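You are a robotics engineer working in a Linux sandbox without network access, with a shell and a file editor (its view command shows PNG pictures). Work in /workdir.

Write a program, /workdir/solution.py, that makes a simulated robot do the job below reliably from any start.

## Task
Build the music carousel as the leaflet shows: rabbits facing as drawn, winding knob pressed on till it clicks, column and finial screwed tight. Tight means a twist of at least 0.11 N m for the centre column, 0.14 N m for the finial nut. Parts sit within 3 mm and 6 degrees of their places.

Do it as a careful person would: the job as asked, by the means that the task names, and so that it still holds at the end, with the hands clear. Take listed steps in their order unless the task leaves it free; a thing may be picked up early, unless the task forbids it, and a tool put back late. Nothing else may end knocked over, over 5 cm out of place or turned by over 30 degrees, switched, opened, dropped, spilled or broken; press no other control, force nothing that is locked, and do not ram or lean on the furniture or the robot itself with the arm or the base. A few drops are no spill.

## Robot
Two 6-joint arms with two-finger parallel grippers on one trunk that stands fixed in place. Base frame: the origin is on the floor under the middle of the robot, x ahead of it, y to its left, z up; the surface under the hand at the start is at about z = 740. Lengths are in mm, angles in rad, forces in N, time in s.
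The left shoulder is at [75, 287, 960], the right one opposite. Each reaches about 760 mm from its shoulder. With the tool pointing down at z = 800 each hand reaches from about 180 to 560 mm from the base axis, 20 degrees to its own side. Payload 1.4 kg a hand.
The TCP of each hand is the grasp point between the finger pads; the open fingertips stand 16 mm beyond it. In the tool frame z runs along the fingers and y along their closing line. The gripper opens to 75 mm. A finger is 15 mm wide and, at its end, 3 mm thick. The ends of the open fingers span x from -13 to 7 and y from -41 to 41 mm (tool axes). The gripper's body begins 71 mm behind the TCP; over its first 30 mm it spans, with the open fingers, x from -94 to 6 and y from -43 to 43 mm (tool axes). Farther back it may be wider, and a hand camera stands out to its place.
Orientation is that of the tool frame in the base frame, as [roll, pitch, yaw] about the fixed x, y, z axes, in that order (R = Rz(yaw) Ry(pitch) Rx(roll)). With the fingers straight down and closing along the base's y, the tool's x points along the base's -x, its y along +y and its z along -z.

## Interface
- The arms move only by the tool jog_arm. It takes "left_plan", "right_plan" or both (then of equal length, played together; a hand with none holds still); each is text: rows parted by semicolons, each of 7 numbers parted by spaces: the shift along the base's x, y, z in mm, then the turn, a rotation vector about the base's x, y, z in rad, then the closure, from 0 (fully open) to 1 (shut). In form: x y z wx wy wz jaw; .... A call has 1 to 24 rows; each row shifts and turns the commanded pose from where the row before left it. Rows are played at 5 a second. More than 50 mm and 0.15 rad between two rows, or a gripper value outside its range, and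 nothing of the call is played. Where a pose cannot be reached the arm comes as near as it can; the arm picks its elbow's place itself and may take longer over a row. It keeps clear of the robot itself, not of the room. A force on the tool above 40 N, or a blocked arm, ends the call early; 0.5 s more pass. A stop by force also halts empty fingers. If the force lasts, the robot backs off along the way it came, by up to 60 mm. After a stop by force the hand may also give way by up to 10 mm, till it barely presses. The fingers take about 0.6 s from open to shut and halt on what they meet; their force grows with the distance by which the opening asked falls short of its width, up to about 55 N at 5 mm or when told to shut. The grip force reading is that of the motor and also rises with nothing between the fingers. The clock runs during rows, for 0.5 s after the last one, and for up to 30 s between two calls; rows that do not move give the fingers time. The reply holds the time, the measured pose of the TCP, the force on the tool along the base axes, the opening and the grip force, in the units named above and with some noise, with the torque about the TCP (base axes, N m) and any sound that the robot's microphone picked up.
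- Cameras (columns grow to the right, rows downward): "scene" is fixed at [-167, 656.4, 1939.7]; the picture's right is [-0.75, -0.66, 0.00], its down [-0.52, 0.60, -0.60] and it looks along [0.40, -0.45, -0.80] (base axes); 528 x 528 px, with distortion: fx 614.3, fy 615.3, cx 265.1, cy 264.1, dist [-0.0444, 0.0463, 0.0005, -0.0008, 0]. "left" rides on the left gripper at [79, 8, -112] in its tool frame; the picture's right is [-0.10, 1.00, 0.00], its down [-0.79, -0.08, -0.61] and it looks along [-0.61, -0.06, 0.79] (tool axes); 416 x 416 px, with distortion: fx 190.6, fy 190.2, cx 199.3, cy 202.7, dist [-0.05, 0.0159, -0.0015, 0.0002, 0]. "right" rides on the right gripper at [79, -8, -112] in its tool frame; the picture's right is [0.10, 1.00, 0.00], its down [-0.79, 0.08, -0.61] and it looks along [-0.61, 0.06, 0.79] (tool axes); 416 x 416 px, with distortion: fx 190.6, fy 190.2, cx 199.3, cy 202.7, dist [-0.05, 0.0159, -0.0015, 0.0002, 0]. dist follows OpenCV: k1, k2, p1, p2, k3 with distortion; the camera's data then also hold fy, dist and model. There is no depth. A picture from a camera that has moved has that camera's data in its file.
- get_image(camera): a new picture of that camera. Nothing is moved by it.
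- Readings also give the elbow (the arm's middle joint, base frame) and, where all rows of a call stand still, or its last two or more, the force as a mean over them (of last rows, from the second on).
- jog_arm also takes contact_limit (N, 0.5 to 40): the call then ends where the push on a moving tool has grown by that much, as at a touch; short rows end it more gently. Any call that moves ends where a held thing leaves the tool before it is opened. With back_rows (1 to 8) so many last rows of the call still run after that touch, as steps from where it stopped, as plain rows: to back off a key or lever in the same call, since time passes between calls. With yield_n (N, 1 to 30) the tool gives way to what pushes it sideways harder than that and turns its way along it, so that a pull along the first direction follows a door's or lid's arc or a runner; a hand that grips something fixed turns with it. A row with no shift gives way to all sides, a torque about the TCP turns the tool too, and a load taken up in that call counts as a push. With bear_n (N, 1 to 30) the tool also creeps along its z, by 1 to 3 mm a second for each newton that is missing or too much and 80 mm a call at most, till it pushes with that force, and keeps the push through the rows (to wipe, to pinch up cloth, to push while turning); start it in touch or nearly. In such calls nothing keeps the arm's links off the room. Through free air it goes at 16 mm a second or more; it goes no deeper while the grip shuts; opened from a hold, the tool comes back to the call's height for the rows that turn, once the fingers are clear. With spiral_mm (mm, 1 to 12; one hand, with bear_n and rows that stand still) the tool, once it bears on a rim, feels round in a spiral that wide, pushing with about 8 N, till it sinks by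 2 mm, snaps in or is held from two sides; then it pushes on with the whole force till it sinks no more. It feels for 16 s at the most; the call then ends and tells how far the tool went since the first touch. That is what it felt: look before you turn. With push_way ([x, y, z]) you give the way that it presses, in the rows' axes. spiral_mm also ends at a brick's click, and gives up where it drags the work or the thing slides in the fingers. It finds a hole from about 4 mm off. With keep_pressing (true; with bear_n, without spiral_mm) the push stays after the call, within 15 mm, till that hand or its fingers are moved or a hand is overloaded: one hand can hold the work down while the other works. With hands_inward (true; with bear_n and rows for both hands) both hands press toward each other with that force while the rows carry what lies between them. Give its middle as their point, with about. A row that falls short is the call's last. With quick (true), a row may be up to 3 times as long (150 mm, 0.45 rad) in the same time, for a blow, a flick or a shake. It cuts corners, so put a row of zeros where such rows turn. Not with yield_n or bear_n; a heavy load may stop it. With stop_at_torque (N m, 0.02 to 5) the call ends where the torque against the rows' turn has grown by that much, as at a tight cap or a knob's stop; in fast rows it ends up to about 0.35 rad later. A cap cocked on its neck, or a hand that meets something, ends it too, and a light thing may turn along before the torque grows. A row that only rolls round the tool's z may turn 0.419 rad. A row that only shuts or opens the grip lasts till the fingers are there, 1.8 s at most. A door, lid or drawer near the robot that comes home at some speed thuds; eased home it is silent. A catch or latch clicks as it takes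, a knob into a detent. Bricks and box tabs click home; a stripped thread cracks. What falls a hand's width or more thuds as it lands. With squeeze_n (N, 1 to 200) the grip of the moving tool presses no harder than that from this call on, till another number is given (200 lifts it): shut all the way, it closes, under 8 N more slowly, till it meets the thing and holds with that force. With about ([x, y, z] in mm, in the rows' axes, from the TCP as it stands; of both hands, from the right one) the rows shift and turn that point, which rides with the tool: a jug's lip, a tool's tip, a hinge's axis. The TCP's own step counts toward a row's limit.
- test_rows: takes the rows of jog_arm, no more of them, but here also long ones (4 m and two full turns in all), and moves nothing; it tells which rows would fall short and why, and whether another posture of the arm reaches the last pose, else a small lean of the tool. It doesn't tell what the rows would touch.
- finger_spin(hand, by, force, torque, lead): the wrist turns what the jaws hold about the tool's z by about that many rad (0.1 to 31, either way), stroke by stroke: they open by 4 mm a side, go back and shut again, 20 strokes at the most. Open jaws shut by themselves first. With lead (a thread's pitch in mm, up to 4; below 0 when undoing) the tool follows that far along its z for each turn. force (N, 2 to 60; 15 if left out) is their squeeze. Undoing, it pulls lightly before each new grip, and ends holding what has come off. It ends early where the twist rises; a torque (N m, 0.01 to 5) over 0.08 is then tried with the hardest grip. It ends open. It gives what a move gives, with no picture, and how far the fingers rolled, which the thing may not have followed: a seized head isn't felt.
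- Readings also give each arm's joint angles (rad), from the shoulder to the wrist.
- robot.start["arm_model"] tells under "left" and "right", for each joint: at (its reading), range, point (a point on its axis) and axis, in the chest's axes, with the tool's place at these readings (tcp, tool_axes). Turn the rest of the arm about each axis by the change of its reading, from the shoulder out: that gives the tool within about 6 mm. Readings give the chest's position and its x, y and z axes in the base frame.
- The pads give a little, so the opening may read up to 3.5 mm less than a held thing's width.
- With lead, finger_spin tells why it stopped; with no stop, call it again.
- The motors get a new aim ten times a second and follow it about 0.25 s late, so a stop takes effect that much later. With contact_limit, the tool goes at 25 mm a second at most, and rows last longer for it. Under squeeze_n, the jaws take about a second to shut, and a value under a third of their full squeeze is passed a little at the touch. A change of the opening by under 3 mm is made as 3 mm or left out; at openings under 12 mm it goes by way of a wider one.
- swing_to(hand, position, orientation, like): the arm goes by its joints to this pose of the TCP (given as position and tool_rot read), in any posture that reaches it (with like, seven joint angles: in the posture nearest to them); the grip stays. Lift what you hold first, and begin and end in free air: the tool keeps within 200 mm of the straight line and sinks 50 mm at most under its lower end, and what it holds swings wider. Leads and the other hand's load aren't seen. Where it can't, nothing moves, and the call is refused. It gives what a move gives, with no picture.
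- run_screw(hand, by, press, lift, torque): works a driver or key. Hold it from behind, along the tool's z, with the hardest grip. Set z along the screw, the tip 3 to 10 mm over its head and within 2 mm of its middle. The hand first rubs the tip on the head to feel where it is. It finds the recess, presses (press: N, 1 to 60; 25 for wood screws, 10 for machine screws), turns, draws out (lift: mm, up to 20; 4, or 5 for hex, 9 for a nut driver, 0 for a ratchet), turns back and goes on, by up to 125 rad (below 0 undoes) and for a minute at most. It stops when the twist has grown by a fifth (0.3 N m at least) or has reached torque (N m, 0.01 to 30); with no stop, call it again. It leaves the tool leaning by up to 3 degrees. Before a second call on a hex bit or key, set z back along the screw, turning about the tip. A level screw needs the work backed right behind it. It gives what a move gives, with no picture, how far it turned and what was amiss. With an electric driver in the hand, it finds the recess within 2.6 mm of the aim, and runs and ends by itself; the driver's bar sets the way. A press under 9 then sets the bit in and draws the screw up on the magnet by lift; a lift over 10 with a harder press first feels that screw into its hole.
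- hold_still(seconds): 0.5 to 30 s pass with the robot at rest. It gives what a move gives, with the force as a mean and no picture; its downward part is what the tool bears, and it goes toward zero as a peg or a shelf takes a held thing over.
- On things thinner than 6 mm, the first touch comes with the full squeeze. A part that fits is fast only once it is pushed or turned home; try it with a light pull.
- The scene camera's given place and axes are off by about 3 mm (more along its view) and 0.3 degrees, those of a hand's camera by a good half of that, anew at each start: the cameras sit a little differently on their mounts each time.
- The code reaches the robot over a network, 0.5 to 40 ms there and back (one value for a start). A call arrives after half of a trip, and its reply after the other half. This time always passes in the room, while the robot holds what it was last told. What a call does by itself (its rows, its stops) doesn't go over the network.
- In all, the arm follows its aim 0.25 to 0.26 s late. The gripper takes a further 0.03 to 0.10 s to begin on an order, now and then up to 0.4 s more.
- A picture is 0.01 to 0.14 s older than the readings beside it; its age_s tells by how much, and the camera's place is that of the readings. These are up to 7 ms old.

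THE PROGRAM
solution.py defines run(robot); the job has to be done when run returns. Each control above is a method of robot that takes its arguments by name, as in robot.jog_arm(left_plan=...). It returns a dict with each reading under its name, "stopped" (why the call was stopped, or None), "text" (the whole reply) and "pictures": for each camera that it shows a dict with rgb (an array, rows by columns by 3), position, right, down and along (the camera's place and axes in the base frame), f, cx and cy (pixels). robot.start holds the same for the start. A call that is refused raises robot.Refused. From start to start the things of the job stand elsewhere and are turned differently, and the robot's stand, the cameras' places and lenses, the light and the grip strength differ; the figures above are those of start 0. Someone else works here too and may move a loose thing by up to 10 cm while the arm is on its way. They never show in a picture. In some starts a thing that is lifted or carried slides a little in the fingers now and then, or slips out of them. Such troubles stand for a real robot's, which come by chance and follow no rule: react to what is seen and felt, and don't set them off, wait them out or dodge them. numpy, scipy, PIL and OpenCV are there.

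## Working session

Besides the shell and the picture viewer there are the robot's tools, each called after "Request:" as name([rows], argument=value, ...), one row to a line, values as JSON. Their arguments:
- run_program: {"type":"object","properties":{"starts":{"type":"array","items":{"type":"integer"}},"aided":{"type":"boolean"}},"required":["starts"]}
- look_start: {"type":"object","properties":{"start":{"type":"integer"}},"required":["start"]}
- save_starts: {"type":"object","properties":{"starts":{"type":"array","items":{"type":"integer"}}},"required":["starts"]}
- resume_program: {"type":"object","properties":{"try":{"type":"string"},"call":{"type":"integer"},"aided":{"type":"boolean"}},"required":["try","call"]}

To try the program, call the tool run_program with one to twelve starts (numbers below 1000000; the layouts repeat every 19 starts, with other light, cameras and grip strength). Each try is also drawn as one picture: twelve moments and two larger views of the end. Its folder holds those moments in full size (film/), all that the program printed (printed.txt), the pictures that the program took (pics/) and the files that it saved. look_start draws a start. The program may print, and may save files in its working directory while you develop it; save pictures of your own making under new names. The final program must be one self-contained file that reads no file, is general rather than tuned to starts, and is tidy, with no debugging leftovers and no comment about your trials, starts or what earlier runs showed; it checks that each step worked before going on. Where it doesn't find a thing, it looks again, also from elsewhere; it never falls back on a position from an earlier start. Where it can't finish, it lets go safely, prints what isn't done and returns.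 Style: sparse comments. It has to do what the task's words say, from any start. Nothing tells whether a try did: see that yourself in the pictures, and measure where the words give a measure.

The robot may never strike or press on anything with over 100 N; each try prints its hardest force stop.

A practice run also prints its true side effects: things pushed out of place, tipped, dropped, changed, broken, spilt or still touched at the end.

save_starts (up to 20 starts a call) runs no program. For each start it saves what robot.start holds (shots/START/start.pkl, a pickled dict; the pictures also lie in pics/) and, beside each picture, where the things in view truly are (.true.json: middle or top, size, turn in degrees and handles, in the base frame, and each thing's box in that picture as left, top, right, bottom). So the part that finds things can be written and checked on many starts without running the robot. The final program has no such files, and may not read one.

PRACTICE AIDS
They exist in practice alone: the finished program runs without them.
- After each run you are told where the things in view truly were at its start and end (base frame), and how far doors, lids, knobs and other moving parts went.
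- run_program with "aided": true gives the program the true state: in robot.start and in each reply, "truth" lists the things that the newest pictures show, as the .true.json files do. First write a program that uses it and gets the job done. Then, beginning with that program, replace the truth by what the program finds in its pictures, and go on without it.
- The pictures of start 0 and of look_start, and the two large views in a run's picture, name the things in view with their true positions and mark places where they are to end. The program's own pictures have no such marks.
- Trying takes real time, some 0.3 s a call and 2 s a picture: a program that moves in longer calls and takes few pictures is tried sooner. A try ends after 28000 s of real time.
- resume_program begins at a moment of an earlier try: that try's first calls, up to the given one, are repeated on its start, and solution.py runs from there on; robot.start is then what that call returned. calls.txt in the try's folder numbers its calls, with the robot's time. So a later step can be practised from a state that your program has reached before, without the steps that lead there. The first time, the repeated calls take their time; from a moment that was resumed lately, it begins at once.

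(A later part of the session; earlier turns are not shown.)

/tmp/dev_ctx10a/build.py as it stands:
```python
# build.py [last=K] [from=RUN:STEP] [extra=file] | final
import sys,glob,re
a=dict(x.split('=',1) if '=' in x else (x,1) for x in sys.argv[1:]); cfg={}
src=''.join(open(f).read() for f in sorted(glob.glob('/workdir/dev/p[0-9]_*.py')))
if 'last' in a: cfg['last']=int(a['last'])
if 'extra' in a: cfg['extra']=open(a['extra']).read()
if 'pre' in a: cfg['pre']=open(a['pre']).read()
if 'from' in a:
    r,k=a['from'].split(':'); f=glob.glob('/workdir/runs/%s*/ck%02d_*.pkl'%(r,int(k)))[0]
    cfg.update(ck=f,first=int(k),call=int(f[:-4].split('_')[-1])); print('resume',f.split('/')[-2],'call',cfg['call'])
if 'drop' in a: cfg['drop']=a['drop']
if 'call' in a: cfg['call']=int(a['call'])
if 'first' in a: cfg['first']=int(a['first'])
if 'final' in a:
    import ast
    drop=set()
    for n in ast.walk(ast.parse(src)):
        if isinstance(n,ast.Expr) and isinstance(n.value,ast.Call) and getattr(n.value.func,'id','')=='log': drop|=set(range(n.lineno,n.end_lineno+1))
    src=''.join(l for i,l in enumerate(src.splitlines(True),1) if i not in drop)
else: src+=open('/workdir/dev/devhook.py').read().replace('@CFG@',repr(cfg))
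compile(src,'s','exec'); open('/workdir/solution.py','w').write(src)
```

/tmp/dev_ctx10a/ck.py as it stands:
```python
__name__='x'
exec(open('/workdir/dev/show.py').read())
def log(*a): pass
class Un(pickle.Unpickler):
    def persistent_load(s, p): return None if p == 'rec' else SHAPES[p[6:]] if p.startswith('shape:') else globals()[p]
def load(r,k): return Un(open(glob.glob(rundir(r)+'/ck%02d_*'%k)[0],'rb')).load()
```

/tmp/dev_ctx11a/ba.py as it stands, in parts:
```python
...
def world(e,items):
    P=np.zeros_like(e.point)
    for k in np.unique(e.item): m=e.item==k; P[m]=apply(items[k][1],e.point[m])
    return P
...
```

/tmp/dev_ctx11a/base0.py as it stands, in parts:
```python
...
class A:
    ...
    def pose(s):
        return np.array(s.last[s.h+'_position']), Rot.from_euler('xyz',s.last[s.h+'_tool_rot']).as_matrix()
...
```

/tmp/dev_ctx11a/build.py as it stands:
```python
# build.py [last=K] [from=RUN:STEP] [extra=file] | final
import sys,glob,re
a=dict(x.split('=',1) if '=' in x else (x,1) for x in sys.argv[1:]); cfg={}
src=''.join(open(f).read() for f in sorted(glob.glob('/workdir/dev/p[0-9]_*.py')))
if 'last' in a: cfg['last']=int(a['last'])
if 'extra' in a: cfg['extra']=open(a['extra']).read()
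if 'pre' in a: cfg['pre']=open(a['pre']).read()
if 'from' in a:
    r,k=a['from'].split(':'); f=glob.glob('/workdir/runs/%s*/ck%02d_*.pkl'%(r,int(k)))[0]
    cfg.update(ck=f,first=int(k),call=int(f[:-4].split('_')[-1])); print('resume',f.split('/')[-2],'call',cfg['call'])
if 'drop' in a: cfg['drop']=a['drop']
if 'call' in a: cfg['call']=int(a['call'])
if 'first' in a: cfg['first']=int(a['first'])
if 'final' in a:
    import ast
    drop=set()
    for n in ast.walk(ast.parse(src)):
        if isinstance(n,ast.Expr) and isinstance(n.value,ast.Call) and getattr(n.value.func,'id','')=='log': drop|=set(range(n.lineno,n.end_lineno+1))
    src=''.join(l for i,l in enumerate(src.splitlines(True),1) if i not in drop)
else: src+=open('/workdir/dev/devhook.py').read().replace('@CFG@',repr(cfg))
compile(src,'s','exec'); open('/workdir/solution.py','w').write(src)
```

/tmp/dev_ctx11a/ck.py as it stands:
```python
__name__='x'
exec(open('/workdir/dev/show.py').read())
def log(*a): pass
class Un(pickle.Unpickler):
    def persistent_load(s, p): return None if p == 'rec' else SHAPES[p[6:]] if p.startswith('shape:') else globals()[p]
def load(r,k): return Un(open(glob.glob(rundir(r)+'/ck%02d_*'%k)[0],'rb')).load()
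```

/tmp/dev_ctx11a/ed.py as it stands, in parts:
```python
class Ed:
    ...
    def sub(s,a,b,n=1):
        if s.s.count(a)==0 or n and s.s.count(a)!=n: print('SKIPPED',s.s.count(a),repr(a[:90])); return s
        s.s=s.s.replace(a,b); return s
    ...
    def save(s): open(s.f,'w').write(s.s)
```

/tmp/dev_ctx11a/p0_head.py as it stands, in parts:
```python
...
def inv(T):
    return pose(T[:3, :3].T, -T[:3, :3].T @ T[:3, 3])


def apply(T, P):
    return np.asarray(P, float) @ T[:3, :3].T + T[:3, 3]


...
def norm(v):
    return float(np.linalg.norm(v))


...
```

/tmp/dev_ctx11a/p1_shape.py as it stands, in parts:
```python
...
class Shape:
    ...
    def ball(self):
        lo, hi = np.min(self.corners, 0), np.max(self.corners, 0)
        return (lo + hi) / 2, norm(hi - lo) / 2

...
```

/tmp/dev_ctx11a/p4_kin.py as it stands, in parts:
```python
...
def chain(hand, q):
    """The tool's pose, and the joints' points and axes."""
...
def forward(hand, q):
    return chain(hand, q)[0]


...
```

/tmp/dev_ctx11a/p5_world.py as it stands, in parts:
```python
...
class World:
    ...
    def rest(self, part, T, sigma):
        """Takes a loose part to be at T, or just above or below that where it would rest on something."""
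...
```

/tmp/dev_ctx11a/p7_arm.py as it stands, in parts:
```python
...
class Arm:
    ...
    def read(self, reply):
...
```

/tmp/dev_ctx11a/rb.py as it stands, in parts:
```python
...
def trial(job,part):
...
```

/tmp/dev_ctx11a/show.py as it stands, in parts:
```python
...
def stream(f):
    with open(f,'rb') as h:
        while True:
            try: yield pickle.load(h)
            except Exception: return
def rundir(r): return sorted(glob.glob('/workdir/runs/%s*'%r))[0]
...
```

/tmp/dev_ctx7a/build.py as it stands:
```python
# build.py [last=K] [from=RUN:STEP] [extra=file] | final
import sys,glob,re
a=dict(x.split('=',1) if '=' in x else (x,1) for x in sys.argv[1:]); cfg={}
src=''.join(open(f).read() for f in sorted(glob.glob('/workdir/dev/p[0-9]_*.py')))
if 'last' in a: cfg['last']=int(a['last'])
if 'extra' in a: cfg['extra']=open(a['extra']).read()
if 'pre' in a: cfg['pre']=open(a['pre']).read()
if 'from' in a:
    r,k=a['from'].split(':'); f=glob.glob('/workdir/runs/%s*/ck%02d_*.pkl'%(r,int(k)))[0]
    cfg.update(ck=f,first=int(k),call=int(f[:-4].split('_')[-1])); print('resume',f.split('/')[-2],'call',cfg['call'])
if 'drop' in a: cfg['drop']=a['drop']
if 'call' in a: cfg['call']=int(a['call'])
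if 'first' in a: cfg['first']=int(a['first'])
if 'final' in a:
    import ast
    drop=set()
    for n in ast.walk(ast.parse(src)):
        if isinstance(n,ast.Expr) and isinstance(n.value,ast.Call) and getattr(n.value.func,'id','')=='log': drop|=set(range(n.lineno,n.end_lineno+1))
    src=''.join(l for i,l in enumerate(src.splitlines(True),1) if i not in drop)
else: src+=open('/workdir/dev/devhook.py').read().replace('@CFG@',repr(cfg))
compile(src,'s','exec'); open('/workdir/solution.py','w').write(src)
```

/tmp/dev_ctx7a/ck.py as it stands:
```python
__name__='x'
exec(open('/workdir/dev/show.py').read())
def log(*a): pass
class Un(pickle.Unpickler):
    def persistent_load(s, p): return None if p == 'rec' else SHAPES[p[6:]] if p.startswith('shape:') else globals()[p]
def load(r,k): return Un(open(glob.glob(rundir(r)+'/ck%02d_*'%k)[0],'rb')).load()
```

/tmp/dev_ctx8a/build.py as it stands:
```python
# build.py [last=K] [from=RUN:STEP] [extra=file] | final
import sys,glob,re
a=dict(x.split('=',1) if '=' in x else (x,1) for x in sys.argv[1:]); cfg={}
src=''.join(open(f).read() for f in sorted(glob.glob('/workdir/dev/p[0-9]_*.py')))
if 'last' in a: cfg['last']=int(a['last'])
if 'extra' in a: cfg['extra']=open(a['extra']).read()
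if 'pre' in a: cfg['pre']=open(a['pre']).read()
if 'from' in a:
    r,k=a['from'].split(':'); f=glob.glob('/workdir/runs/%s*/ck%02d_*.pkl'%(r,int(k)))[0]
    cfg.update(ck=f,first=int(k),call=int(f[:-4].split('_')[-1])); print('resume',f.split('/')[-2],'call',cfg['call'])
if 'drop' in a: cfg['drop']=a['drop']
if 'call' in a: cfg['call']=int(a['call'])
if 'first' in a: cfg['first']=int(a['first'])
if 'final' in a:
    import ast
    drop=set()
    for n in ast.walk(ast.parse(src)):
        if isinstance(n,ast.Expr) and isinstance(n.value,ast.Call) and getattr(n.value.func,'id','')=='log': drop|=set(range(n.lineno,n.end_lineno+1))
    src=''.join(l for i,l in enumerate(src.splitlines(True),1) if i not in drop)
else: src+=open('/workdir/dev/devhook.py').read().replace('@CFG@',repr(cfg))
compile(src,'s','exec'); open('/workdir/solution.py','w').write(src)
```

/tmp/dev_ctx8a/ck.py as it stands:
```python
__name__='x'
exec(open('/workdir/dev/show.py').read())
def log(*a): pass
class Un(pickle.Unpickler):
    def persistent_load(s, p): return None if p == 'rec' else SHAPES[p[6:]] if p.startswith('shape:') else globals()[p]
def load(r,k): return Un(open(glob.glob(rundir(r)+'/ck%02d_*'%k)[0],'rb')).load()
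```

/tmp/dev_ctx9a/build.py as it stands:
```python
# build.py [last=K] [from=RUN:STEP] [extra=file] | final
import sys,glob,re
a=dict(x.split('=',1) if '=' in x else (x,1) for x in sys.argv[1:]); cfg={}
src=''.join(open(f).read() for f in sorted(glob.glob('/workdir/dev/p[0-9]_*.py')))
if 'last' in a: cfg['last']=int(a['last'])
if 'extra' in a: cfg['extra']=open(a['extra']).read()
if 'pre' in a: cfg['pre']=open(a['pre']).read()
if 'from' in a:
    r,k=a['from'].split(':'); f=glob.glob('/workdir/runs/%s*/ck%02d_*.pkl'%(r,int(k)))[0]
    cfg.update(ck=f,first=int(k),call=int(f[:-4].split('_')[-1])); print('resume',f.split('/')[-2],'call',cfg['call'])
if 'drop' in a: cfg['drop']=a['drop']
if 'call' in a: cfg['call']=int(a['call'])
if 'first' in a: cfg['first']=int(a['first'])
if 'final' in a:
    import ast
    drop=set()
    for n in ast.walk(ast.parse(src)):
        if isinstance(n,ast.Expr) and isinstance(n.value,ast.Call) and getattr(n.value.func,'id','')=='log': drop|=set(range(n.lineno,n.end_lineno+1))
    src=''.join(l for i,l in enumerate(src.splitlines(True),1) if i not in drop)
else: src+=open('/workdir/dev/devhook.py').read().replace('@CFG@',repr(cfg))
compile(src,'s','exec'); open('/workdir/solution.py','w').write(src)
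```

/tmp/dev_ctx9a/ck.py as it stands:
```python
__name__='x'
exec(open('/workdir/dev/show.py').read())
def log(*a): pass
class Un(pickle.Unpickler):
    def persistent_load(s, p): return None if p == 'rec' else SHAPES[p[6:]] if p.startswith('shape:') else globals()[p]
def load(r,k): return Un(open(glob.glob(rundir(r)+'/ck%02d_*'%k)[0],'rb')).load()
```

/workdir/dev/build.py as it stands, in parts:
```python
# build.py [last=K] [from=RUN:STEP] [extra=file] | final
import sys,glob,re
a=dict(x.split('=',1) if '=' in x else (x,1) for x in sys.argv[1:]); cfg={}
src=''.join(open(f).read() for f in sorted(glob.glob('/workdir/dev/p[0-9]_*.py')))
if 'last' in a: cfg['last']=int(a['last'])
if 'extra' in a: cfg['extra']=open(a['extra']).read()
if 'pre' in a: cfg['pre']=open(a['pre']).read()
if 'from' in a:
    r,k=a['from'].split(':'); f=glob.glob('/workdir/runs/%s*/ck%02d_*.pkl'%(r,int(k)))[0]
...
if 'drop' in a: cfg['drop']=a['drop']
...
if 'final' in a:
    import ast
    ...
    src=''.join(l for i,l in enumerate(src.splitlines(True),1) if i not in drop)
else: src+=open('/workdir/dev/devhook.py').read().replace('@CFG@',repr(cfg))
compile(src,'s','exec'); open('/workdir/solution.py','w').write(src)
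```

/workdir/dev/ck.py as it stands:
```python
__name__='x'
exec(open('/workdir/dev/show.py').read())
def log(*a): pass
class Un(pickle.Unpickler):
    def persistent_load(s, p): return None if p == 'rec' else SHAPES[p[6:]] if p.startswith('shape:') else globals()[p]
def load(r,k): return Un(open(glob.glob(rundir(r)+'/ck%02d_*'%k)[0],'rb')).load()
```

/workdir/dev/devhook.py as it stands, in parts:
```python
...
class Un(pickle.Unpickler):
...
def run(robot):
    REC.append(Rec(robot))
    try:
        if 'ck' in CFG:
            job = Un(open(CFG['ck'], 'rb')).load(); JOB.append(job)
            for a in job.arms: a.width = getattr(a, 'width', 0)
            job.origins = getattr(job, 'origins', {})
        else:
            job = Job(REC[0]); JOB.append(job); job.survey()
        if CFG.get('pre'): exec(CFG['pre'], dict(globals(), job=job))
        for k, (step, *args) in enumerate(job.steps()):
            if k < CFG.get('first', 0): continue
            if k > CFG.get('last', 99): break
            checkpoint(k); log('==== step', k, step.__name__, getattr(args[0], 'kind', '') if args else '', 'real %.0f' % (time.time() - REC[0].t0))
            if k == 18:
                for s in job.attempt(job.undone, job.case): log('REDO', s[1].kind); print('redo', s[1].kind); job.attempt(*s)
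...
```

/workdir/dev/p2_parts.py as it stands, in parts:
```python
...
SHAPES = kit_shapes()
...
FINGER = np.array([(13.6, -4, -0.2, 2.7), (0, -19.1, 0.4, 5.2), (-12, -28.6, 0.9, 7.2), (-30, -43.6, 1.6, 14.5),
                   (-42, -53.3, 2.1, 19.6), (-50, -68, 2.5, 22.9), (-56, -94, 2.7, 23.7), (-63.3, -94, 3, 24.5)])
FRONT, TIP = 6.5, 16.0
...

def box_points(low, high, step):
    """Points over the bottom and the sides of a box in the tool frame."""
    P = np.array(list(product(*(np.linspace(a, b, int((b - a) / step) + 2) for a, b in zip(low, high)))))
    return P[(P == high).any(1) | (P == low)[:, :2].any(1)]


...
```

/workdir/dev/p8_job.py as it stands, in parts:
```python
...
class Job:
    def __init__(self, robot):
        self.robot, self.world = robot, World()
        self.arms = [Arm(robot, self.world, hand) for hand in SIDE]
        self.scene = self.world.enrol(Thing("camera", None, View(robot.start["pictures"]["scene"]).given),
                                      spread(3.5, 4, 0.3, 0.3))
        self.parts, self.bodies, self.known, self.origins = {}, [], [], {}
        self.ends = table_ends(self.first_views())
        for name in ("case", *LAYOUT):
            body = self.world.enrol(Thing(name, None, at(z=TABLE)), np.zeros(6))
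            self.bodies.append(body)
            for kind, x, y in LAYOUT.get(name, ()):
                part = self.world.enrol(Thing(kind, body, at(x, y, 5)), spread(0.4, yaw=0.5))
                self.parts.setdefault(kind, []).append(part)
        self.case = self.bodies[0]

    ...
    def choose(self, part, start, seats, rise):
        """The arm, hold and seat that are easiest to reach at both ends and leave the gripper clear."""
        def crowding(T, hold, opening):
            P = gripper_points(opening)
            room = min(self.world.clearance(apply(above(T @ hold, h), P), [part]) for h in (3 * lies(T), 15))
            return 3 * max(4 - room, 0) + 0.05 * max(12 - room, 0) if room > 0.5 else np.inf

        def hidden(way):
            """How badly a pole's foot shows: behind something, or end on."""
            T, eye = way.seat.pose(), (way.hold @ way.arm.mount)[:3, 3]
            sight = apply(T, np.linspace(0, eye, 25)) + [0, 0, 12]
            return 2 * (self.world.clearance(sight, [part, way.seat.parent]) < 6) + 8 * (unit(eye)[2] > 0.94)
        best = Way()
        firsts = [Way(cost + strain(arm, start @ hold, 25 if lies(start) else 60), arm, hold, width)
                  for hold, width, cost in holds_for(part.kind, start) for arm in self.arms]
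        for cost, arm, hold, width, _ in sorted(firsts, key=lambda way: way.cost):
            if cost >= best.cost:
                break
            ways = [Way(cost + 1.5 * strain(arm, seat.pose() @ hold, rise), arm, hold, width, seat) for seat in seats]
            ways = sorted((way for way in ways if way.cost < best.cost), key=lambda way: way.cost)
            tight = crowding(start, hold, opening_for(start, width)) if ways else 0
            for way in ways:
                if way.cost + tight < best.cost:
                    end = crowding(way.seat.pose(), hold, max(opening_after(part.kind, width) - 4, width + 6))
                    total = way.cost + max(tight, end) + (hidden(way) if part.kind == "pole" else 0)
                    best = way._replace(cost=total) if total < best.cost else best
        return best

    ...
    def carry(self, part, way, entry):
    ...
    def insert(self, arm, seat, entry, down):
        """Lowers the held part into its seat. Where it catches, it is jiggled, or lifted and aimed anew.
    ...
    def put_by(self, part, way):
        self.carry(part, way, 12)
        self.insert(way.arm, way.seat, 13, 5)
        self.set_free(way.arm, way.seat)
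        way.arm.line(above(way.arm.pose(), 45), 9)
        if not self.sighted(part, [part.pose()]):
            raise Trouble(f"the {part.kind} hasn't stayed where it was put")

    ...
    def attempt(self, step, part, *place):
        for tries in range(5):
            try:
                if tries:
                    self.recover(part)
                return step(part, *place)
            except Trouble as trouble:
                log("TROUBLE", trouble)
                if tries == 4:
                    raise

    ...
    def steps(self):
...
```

```bash
cd /workdir && grep "====\|TROUBLE\|sighted\|way \|inspect\|down \|placed\|SLID" runs/032_start119/log.txt | cut -c1-250
```

```text
[418 0s] ==== step 13 mount rabbit real 0
[418 0s] way rabbit 6.15 right [21.  -0.3  0.8  1.5  0.9 -0.3 -1.9] [20.6  0.9  0.6  1.6  0.9  0.3  1. ]
[429 702s] TROUBLE the rabbit has slipped out
[442 730s] sighted rabbit (array([ 472.63, -415.59,  753.46]), np.float64(99.25682528467719))
[442 730s] way rabbit 20.1 right [13.7 -0.2  1.   1.1  1.2 -0.2 -1.6] [5.  0.  1.1 1.  1.  0.1 0.7]
[470 802s] down [-2.17 -0.27 -0.22] 0.7 (array([ -0.03,   0.04, -88.73]), 0.72)
[479 820s] sighted rabbit (array([ 527.98, -257.14,  750.02]), np.float64(89.90581740790108))
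[479 820s] way rabbit 13.57 right [40.   0.2  0.8  1.8  0.1  0.5  0.7] [-49.9   0.1   0.9   1.7   0.8  -0.8   1.2]
[495 866s] TROUBLE the right arm doesn't get to where it should
[508 884s] down [-2.59 -0.53 -0.5 ] 0.67 None
[521 912s] sighted rabbit (array([ 525.24, -254.62,  750.08]), np.float64(90.21404658069224))
[521 912s] way rabbit 14.57 right [40.   0.2  0.7  1.8  0.1  0.5  0.8] [-50.3   0.1   0.9   1.7   0.8  -0.8   1.2]
[537 967s] TROUBLE the right arm doesn't get to where it should
[547 982s] down [-1.3  -0.87 -0.17] 0.62 None
[560 1010s] sighted rabbit (array([ 524.78, -252.49,  750.18]), np.float64(90.22019762028343))
[560 1010s] way rabbit 14.07 right [40.   0.2  0.8  1.8  0.1  0.5  0.8] [-50.3   0.1   0.9   1.7   0.8  -0.8   1.2]
[577 1065s] TROUBLE the right arm doesn't get to where it should
[587 1080s] down [-2.7  -1.19  0.02] 0.67 None
[600 1108s] sighted rabbit (array([ 522.04, -251.18,  750.07]), np.float64(90.70457850893514))
[600 1108s] way rabbit 15.68 right [40.   0.2  0.8  1.8  0.2  0.6  0.9] [-50.8   0.2   0.6   2.3   0.3  -0.9   1.4]
[623 1169s] down [-0.64  0.44  3.24] 0.63 (array([0.04, 0.1 , 0.18]), 0.89)
[633 1192s] sighted rabbit (array([265.1 , -79.55, 811.79]), np.float64(0.7342836625569862))
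[633 1192s] way rabbit 5.24 left [-0.7 -1.2  0.7  1.5  0.9 -0.   1.9] [-0.  -0.   0.6  1.8  0.7 -0.  -0.1]
[659 1258s] down [-1.62 -0.42 -1.41] 0.79 (array([ -0.04,   0.04, -92.59]), 0.94)
[668 1272s] sighted rabbit (array([388.59, 278.44, 768.15]), np.float64(2.4137270257730368))
[668 1272s] way rabbit 3.24 left [18.6 -0.1  0.3  2.3  0.2 -0.  -0.1] [21.2 -0.8  0.4  1.8  0.5 -0.2 -0.6]
[686 1309s] down [-0.57  0.64  0.55] 0.49 (array([ 0.85, -1.2 , -0.82]), 0.52)
[690 1314s] placed rabbit [-0.24 -0.1   0.11  0.57  0.49 -3.17] 0.53 107.13 0.76
[690 1314s] ==== step 14 mount pole real 972
[690 1314s] way pole 0.27 right [6.9 0.3 0.5 1.9 0.6 0.  0. ] [ 7.3  0.6  0.5  1.6  0.9 -0.  -0.2]
[714 1354s] down [1.01 1.28 0.14] 0.35 (array([-1.53,  1.89, -4.71]), 0.57)
[720 1364s] placed pole [-0.12  0.07 -1.01  0.11 -0.89 -0.01] 0.56 45.54 0.86
[720 1364s] ==== step 15 mount pole real 1060
[720 1364s] way pole 0.38 right [ 6.9  0.2  0.5  1.9  0.6 -0.  -0.1] [ 7.3  0.7  0.7  1.2  1.1 -0.  -0. ]
[740 1392s] down [ 1.07  0.46 -0.42] 0.76 (array([-1.73, -1.75, -3.2 ]), 0.55)
[746 1401s] placed pole [-0.06  0.05 -0.91 -0.21 -0.03 -0.  ] 0.53 41.41 0.93
[746 1401s] ==== step 16 mount pole real 1140
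[746 1401s] way pole 0.27 right [ 6.9 -0.   0.5  2.   0.6 -0.  -0. ] [ 7.3  0.9  0.6  1.5  1.  -0.  -0.2]
[764 1429s] down [ 0.35  0.51 -0.69] 0.51 (array([ 1.72, -1.09, -0.26]), 0.55)
[770 1438s] placed pole [-0.36 -0.34  0.36 -0.09 -0.34  0.  ] 0.55 38.2 0.71
[770 1438s] ==== step 17 mount pole real 1208
[770 1438s] way pole 0.31 right [-0.1 -0.2  0.6  1.8  0.8  0.  -0.2] [ 0.7  0.9  0.4  1.7  1.  -0.  -0.8]
[794 1474s] down [ 0.32  0.68 -0.04] 0.36 (array([1.59, 1.91, 0.49]), 0.52)
[800 1484s] placed pole [-0.26 -1.12 -3.93  0.24 -0.84  0.19] 0.49 33.43 0.46
[800 1484s] ==== step 18 mount canopy real 1285
[802 1488s] inspect [('t', 20, 0.94, True), ('r', 60, 0.49, True), ('r', 69, 0.62, True), ('r', 64, 0.77, True), ('r', 39, 0.57, True), ('p', 39, 0.21, True), ('p', 37, 0.96, True), ('p', 32, 0.97, True), ('p', 38, 0.8, True)]
[804 1492s] inspect [('t', 22, 0.95, True), ('r', 62, 0.48, True), ('r', 77, 0.61, True), ('r', 75, 0.65, True), ('r', 49, 0.56, True), ('p', 30, 0.86, True), ('p', 17, 0.93, True), ('p', 25, 0.88, True), ('p', 40, 0.55, True)]
[806 1496s] inspect [('t', 7, 0.86, True), ('r', 89, 0.58, True), ('r', 40, 0.52, True), ('r', 11, 0.26, True), ('r', 40, 0.4, True), ('p', 10, 0.98, True), ('p', 38, 0.97, True), ('p', 39, 0.36, True), ('p', 37, 0.53, True), ('t', 22, 0.96, True)]
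[806 1496s] way canopy 2.14 right [13.9 -0.1  1.1  0.9  1.  -0.1 -0.7] [13.8  0.8  0.4  1.6  0.9  0.1  0.4]
[824 1526s] down [-0.93 -0.49  0.75] 0.54 (array([0.07, 0.25, 0.17]), 0.98)
[828 1531s] placed canopy [ 0.49 -0.61  0.59  0.16  0.25  0.  ] 0.55 222.62 0.53
```

```bash
cd /workdir && awk -F'[][ ]' '$2>=479 && $2<=500' runs/032_start119/log.txt | cut -c1-200; awk -F'[][ ]' '$2>=530 && $2<=538' runs/032_start119/log.txt | cut -c1-200; python dev/show.py 032_start119 1.25 3 0 490 492 497 534 574 620
```

```text
[479 820s]   guess [ 528. -257.  750.] 90 51 676.28 1043.37 [1.44 1.52 1.56] [0.74 0.74 0.85]
[479 820s]   guess [ 531. -256.  753.] 98 156 243.69 50.02 [0.43 0.54 0.43] [0.17 0.2  0.17]
[479 820s]   guess [ 539. -258.  749.] 88 -152 342.12 207.44 [1.1  0.62 0.53] [0.39 0.14 0.18]
[479 820s]   guess [ 530. -256.  747.] 97 -37 413.44 407.14 [1.4  0.94 0.72] [0.67 0.29 0.13]
[479 820s]   guess [ 532. -255.  754.] 102 -109 211.43 21.51 [0.44 0.48 0.4 ] [0.25 0.14 0.11]
[479 820s]   guess [ 531. -255.  745.] 96 -28 395.45 437.05 [1.46 1.05 0.85] [0.73 0.39 0.23]
[479 820s]   guess [ 520. -257.  755.] 24 -92 255.56 196.71 [0.75 0.76 0.9 ] [0.28 0.23 0.37]
[479 820s]   guess [ 527. -260.  755.] 26 -75 254.62 84.01 [0.82 0.61 0.37] [0.26 0.15 0.12]
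[479 820s]   guess [ 510. -252.  768.] 29 -96 85.0 -81.03 [0.12 0.2  0.69] [0.19 0.12 0.32]
[479 820s] sighted rabbit (array([ 527.98, -257.14,  750.02]), np.float64(89.90581740790108))
[479 820s] way rabbit 13.57 right [40.   0.2  0.8  1.8  0.1  0.5  0.7] [-49.9   0.1   0.9   1.7   0.8  -0.8   1.2]
[481 844s] seen rabbit 0.8 164.17 0.8
[482 846s]   settle [-0.05  0.08 -1.27]
[483 848s]   settle [-0.22  0.24 -0.81]
[484 848s] align [-0.46  0.26 -0.51]
[486 850s] grip 23.0 24.2 [ 3.29 -0.77 -0.54  1.05  0.13  0.93] 0.64
[489 853s] held 0.57 162.11 [ 3.5  -0.06 -0.51 -0.28  0.4   0.38] 23.0
[492 861s] held 0.69 148.72 [ 3.61 -0.13 -0.62 -0.28  0.58  0.77] 23.0
[493 863s]   settle [ -1.72  -3.3  -17.54]
[494 865s]   settle [ -0.85  -4.19 -17.86]
[495 866s]   settle [ -1.39  -4.51 -18.13]
[495 866s] TROUBLE the right arm doesn't get to where it should
[500 877s]   settle [1.95 1.01 1.23]
[531 954s] held 0.6 170.06 [ 2.12  0.11 -1.94  0.23 -0.38  1.04] 23.2
[534 961s] held 0.71 161.62 [ 2.28 -0.   -1.98  0.35 -0.76  0.77] 23.0
[535 964s]   settle [ -3.07  -3.95 -19.13]
[536 965s]   settle [ -2.95  -4.17 -19.08]
[537 967s]   settle [ -2.8   -4.27 -18.71]
[537 967s] TROUBLE the right arm doesn't get to where it should
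[492, 534, 574, 620]
```

View /workdir/v/a.png

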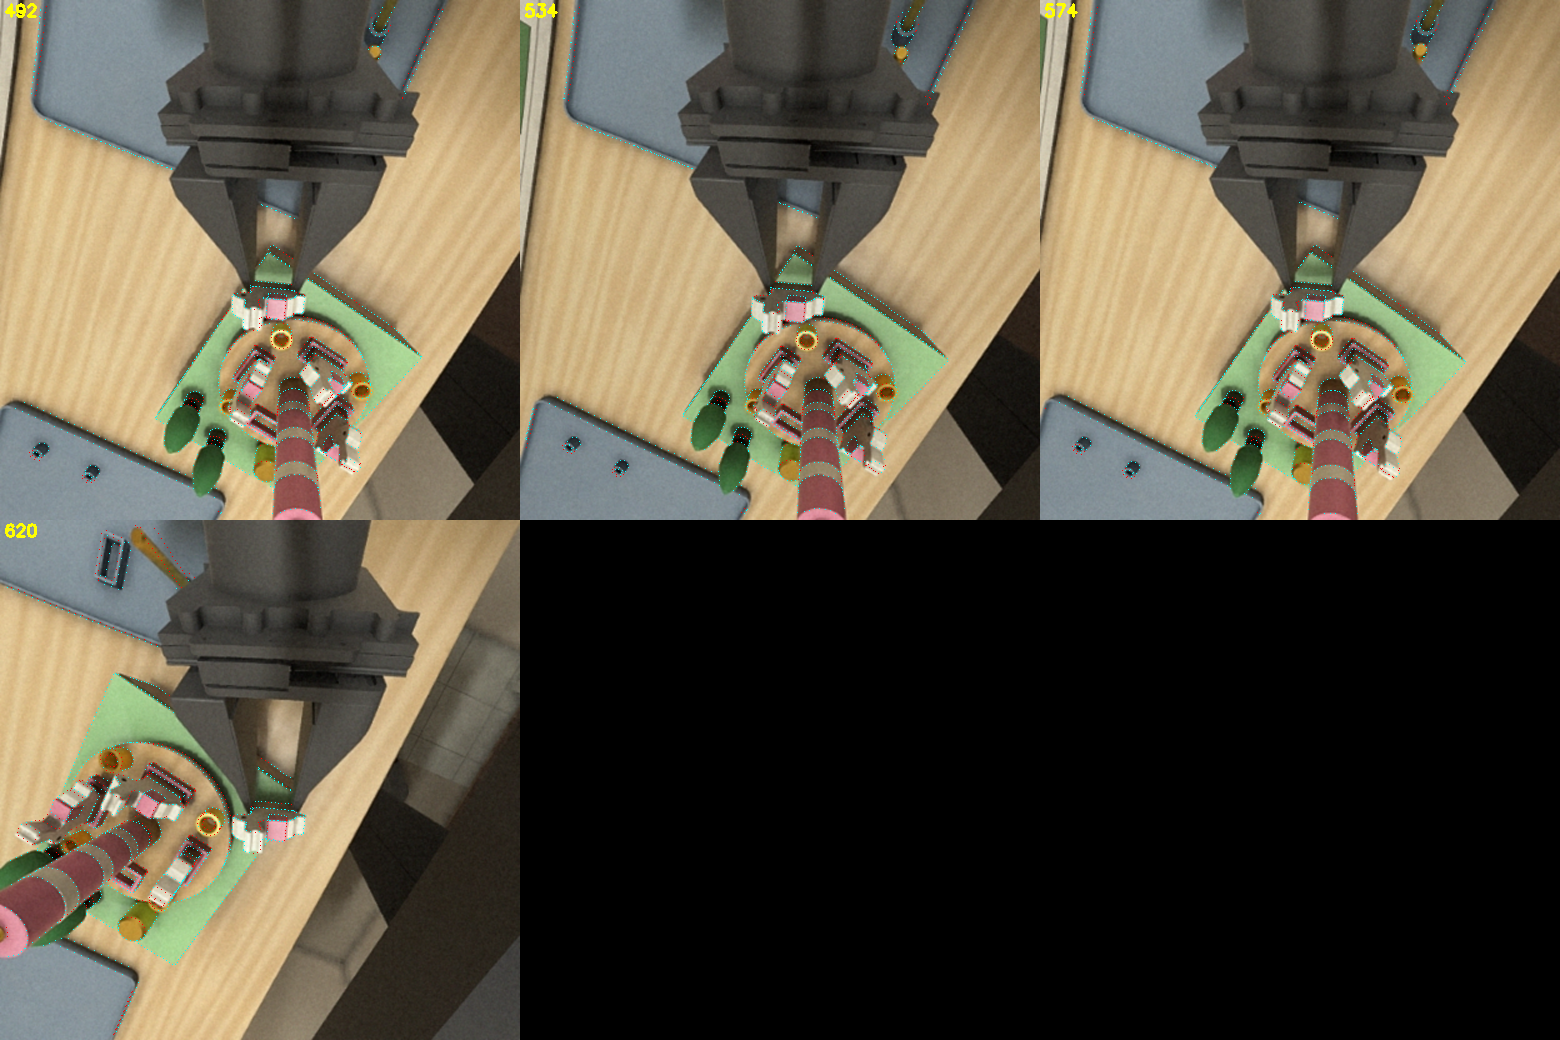

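```bash
cd /workdir && cat > /tmp/blk.py <<'E'
exec(open('/workdir/dev/ck.py').read())
d=rundir('032_start119')
calls={c[0]:c for c in stream(d+'/calls.pkl')}
obs={}
for o in stream(d+'/obs.pkl'): obs.setdefault(o[0],o)
for n in (491,493,494,495,535,537,575,621,622):
    r=calls[n][3]
    if 'right_position' in r: print(n,np.round(r['right_position'],1),r['right_contact_force'],r['right_moment'],np.round(r['right_joint angles'],2),r['right_elbow'], (calls[n][4]['right'][0][:3,3]).round(1))
st=obs[492][4]; a=st['arms']['right']
r=calls[495][3]; R=Rotation.from_euler('xyz',r['right_tool_rot']).as_matrix()
T=a['tool']@inv(forward('right',a['q']))@pose(R,r['right_position'])
print(T.round(2))
for k,U,_,_ in st['things']:
    if k in('pole','column','top tray','case'):
        top=apply(U,[0,0,SHAPES[k].ball[0][2]*2]); print(k,top.round(),'in tool',apply(inv(T),top).round())
print(chain('right',a['q'])[1].round())
E
python /tmp/blk.py; ls runs/032_start119/film | head -20
```

```text
491 [ 397.2 -117.1  832.3] [-2.9, -0.3, 1.4] [-0.04, 0.03, -0.03] [0.1  0.81 0.   1.69 0.9  0.76 1.24] [271.0, -280.1, 1140.9] [ 398.  -117.8  828.9]
493 [ 401.3 -114.   833.4] [-1.0, -1.2, 7.0] [-0.6, 0.08, -0.02] [0.1  0.83 0.   1.67 0.89 0.73 1.24] [273.0, -279.1, 1139.0] [ 400.6 -118.1  814.5]
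494 [ 400.3 -113.3  833.6] [-2.1, 0.7, 8.8] [-0.6, 0.06, 0.04] [0.1  0.83 0.   1.68 0.88 0.72 1.25] [273.0, -279.1, 1139.0] [ 398.1 -118.   813.5]
495 [ 400.6 -112.4  833.8] [-2.5, -0.2, 10.5] [-0.78, 0.04, 0.04] [0.1  0.83 0.   1.67 0.89 0.71 1.24] [274.0, -279.0, 1138.0] [ 398.1 -118.   813.6]
535 [ 402.7 -115.   834.5] [-0.7, -0.6, 5.7] [-0.47, -0.02, 0.04] [0.09 0.84 0.   1.68 0.87 0.68 1.23] [275.0, -281.9, 1137.2] [ 398.6 -119.   814. ]
537 [ 402.1 -114.   834. ] [-1.0, 0.3, 7.0] [-0.5, 0.07, -0.01] [0.09 0.84 0.   1.68 0.88 0.68 1.24] [276.0, -281.0, 1136.0] [ 398.1 -119.1  813.2]
575 [ 400.4 -116.8  832.3] [0.0, -0.8, 6.3] [-0.51, 0.03, 0.0] [0.09 0.82 0.   1.7  0.86 0.71 1.23] [272.1, -281.2, 1140.1] [ 398.6 -118.3  814.7]
621 [275.4 -92.1 803.5] [-1.7, -0.8, 0.7] [-0.03, 0.04, 0.02] [0.22 0.6  0.   2.33 0.32 0.7  1.43] [225.1, -262.0, 1178.1] [274.9 -92.5 802.4]
622 [275.4 -91.5 803. ] [0.0, -0.2, 3.4] [-0.02, -0.01, -0.04] [0.22 0.61 0.   2.33 0.31 0.69 1.43] [228.2, -261.9, 1176.0] [274.2 -94.3 793.7]
[[  -0.2     0.95   -0.26  396.49]
 [   0.59    0.32    0.74 -110.51]
 [   0.79   -0.     -0.62  835.97]
 [   0.      0.      0.      1.  ]]
case [346. -11. 830.] in tool [ 64. -15.  90.]
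top tray [ 501. -307.  757.] in tool [-198.   36. -125.]
column [343. -31. 915.] in tool [119. -26.  25.]
pole [ 389. -194.  813.] in tool [-66. -34. -46.]
pole [ 390. -249.  813.] in tool [-98. -51. -88.]
pole [ 391. -304.  813.] in tool [-130.  -67. -129.]
pole [ 392. -359.  813.] in tool [-163.  -84. -170.]
[[  60. -300.  960.]
 [  80. -298.  960.]
 [ 271. -280. 1141.]
 [ 465. -261.  981.]
 [ 446. -263.  909.]
 [ 446. -263.  909.]]
00_0s.png
01_59s.png
02_99s.png
03_168s.png
04_245s.png
05_387s.png
06_542s.png
07_806s.png
08_945s.png
09_1147s.png
10_1359s.png
11_1538s.png
```

```bash
cd /workdir && cat > /tmp/e4.py <<'E'
import sys; sys.path.insert(0,'dev')
from ed import Ed
e=Ed('p2_parts.py')
i=e.s.index('def box_points')
e.s=e.s[:i]+'''def skin(low, high, step):
    """Points over the outside of a box or a rectangle."""
    P = np.array(list(product(*(np.linspace(a, b, int((b - a) / step) + 2) for a, b in zip(low, high)))))
    return P[((P == low) | (P == high)).any(1)]


@lru_cache(64)
def gripper_points(opening):
    """Points over the fingers, the wrist, the palm and the camera, to keep clear of things."""
    P = [(x, y, z) for x in (-110, -44, 10) for y in (-45, 0, 45) for z in (-140, -190)]
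    for z in [*range(int(TIP), -43, -4), *np.arange(-44, -57, -1.5), -60]:
        back, inner, outer = (np.interp(-z, -FINGER[:, 0], FINGER[:, k]) for k in (1, 2, 3))
        P += [(x, side * (opening / 2 + y), z) for x, y in skin((back, inner), (FRONT, outer), 5) for side in (-1, 1)]
    return np.vstack([P, skin((-94, -43, -100), (6, 43, -64), 5), skin((6, -10, -130), (66, 10, -108), 8),
                      skin((66, -24, -142), (106, 24, -100), 8)])
'''
e.save()
e=Ed('p8_job.py')
e.sub('''        self.parts, self.bodies, self.known, self.origins = {}, [], [], {}
''','''        self.parts, self.bodies, self.known, self.origins, self.shunned = {}, [], [], {}, []
''')
e.sub('''        self.carry(part, way, 12)
        self.insert(way.arm, way.seat, 13, 5)
''','''        """Puts a part down on the way. A place where that fails is shunned from then on."""
        self.carry(part, way, 12)
        self.shunned.append(way.seat.pose()[:3, 3])
        self.insert(way.arm, way.seat, 13, 5)
        self.shunned.pop()
''')
e.sub('''                    total = way.cost + max(tight, end) + (hidden(way) if part.kind == "pole" else 0)
''','''                    total = way.cost + max(tight, end) + (hidden(way) if part.kind == "pole" else 0)
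                    total += 4 * sum(norm(way.seat.pose()[:3, 3] - place) < 20 for place in self.shunned)
''')
e.sub('''        for tries in range(5):
            try:''','''        for tries in range(8):
            try:''')
e.sub('''if tries == 4:''','''if tries == 7:''')
e.save()
e=Ed('devhook.py')
e.sub('''            job.origins = getattr(job, 'origins', {})
''','''            job.origins = getattr(job, 'origins', {}); job.shunned = []
''')
e.save()
e=Ed('ck.py')
e.sub('''def load(r,k): return Un(open(glob.glob(rundir(r)+'/ck%02d_*'%k)[0],'rb')).load()''','''def load(r,k):
    j=Un(open(glob.glob(rundir(r)+'/ck%02d_*'%k)[0],'rb')).load(); j.shunned=[]; return j''')
e.save()
E
python /tmp/e4.py; cat > /tmp/t1.py <<'E'
import os; os.environ['LIB']='1'
exec(open('/workdir/dev/rb.py').read())
print(len(gripper_points(30)))
d=rundir('032_start119'); obs={}
for o in stream(d+'/obs.pkl'): obs.setdefault(o[0],o)
for n in (444,481):
    job=load('032_start119',13); part=job.parts['rabbit'][3]
    n=min(k for k in obs if k>=n)
    job.world.rest(part,obs[n][4]['things'][job.world.things.index(part)][1],np.zeros(6))
    print(n,part.pose()[:3,3].round(),trial(job,part))
for k in (5,8,10,14,18):
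    job=load('031_start121',k); part=list(job.steps())[k][1]; print(k,trial(job,part))
E
python /tmp/t1.py
```

```text
3190
445 [ 476. -394.  757.] (20.3 r w24 18>4 L top tray [-118, 44]) (14.7 r w24 40>-50 U deck [83, -63]) (5.8 l w10 21>20 U turntable [-36, 0]) 114s
481 [ 545. -270.  750.] (14.7 r w24 40>-50 U deck [83, -63]) (5.8 l w10 21>20 U turntable [-36, 0]) 13s
5 (0.3 l w23 6>6 U deck [-74, 18]) 0s
8 (1.3 r w22 13>13 U deck [20, 0]) 0s
10 (2.5 r w10 -13>-14 U turntable [0, -36]) 0s
14 (0.4 r w7 6>6 U turntable [35, 35]) 0s
18 (2.7 r w22 20>20 U deck [20, 0]) 0s
```

```bash
cd /workdir && python dev/build.py
```

```text
(no output)
```

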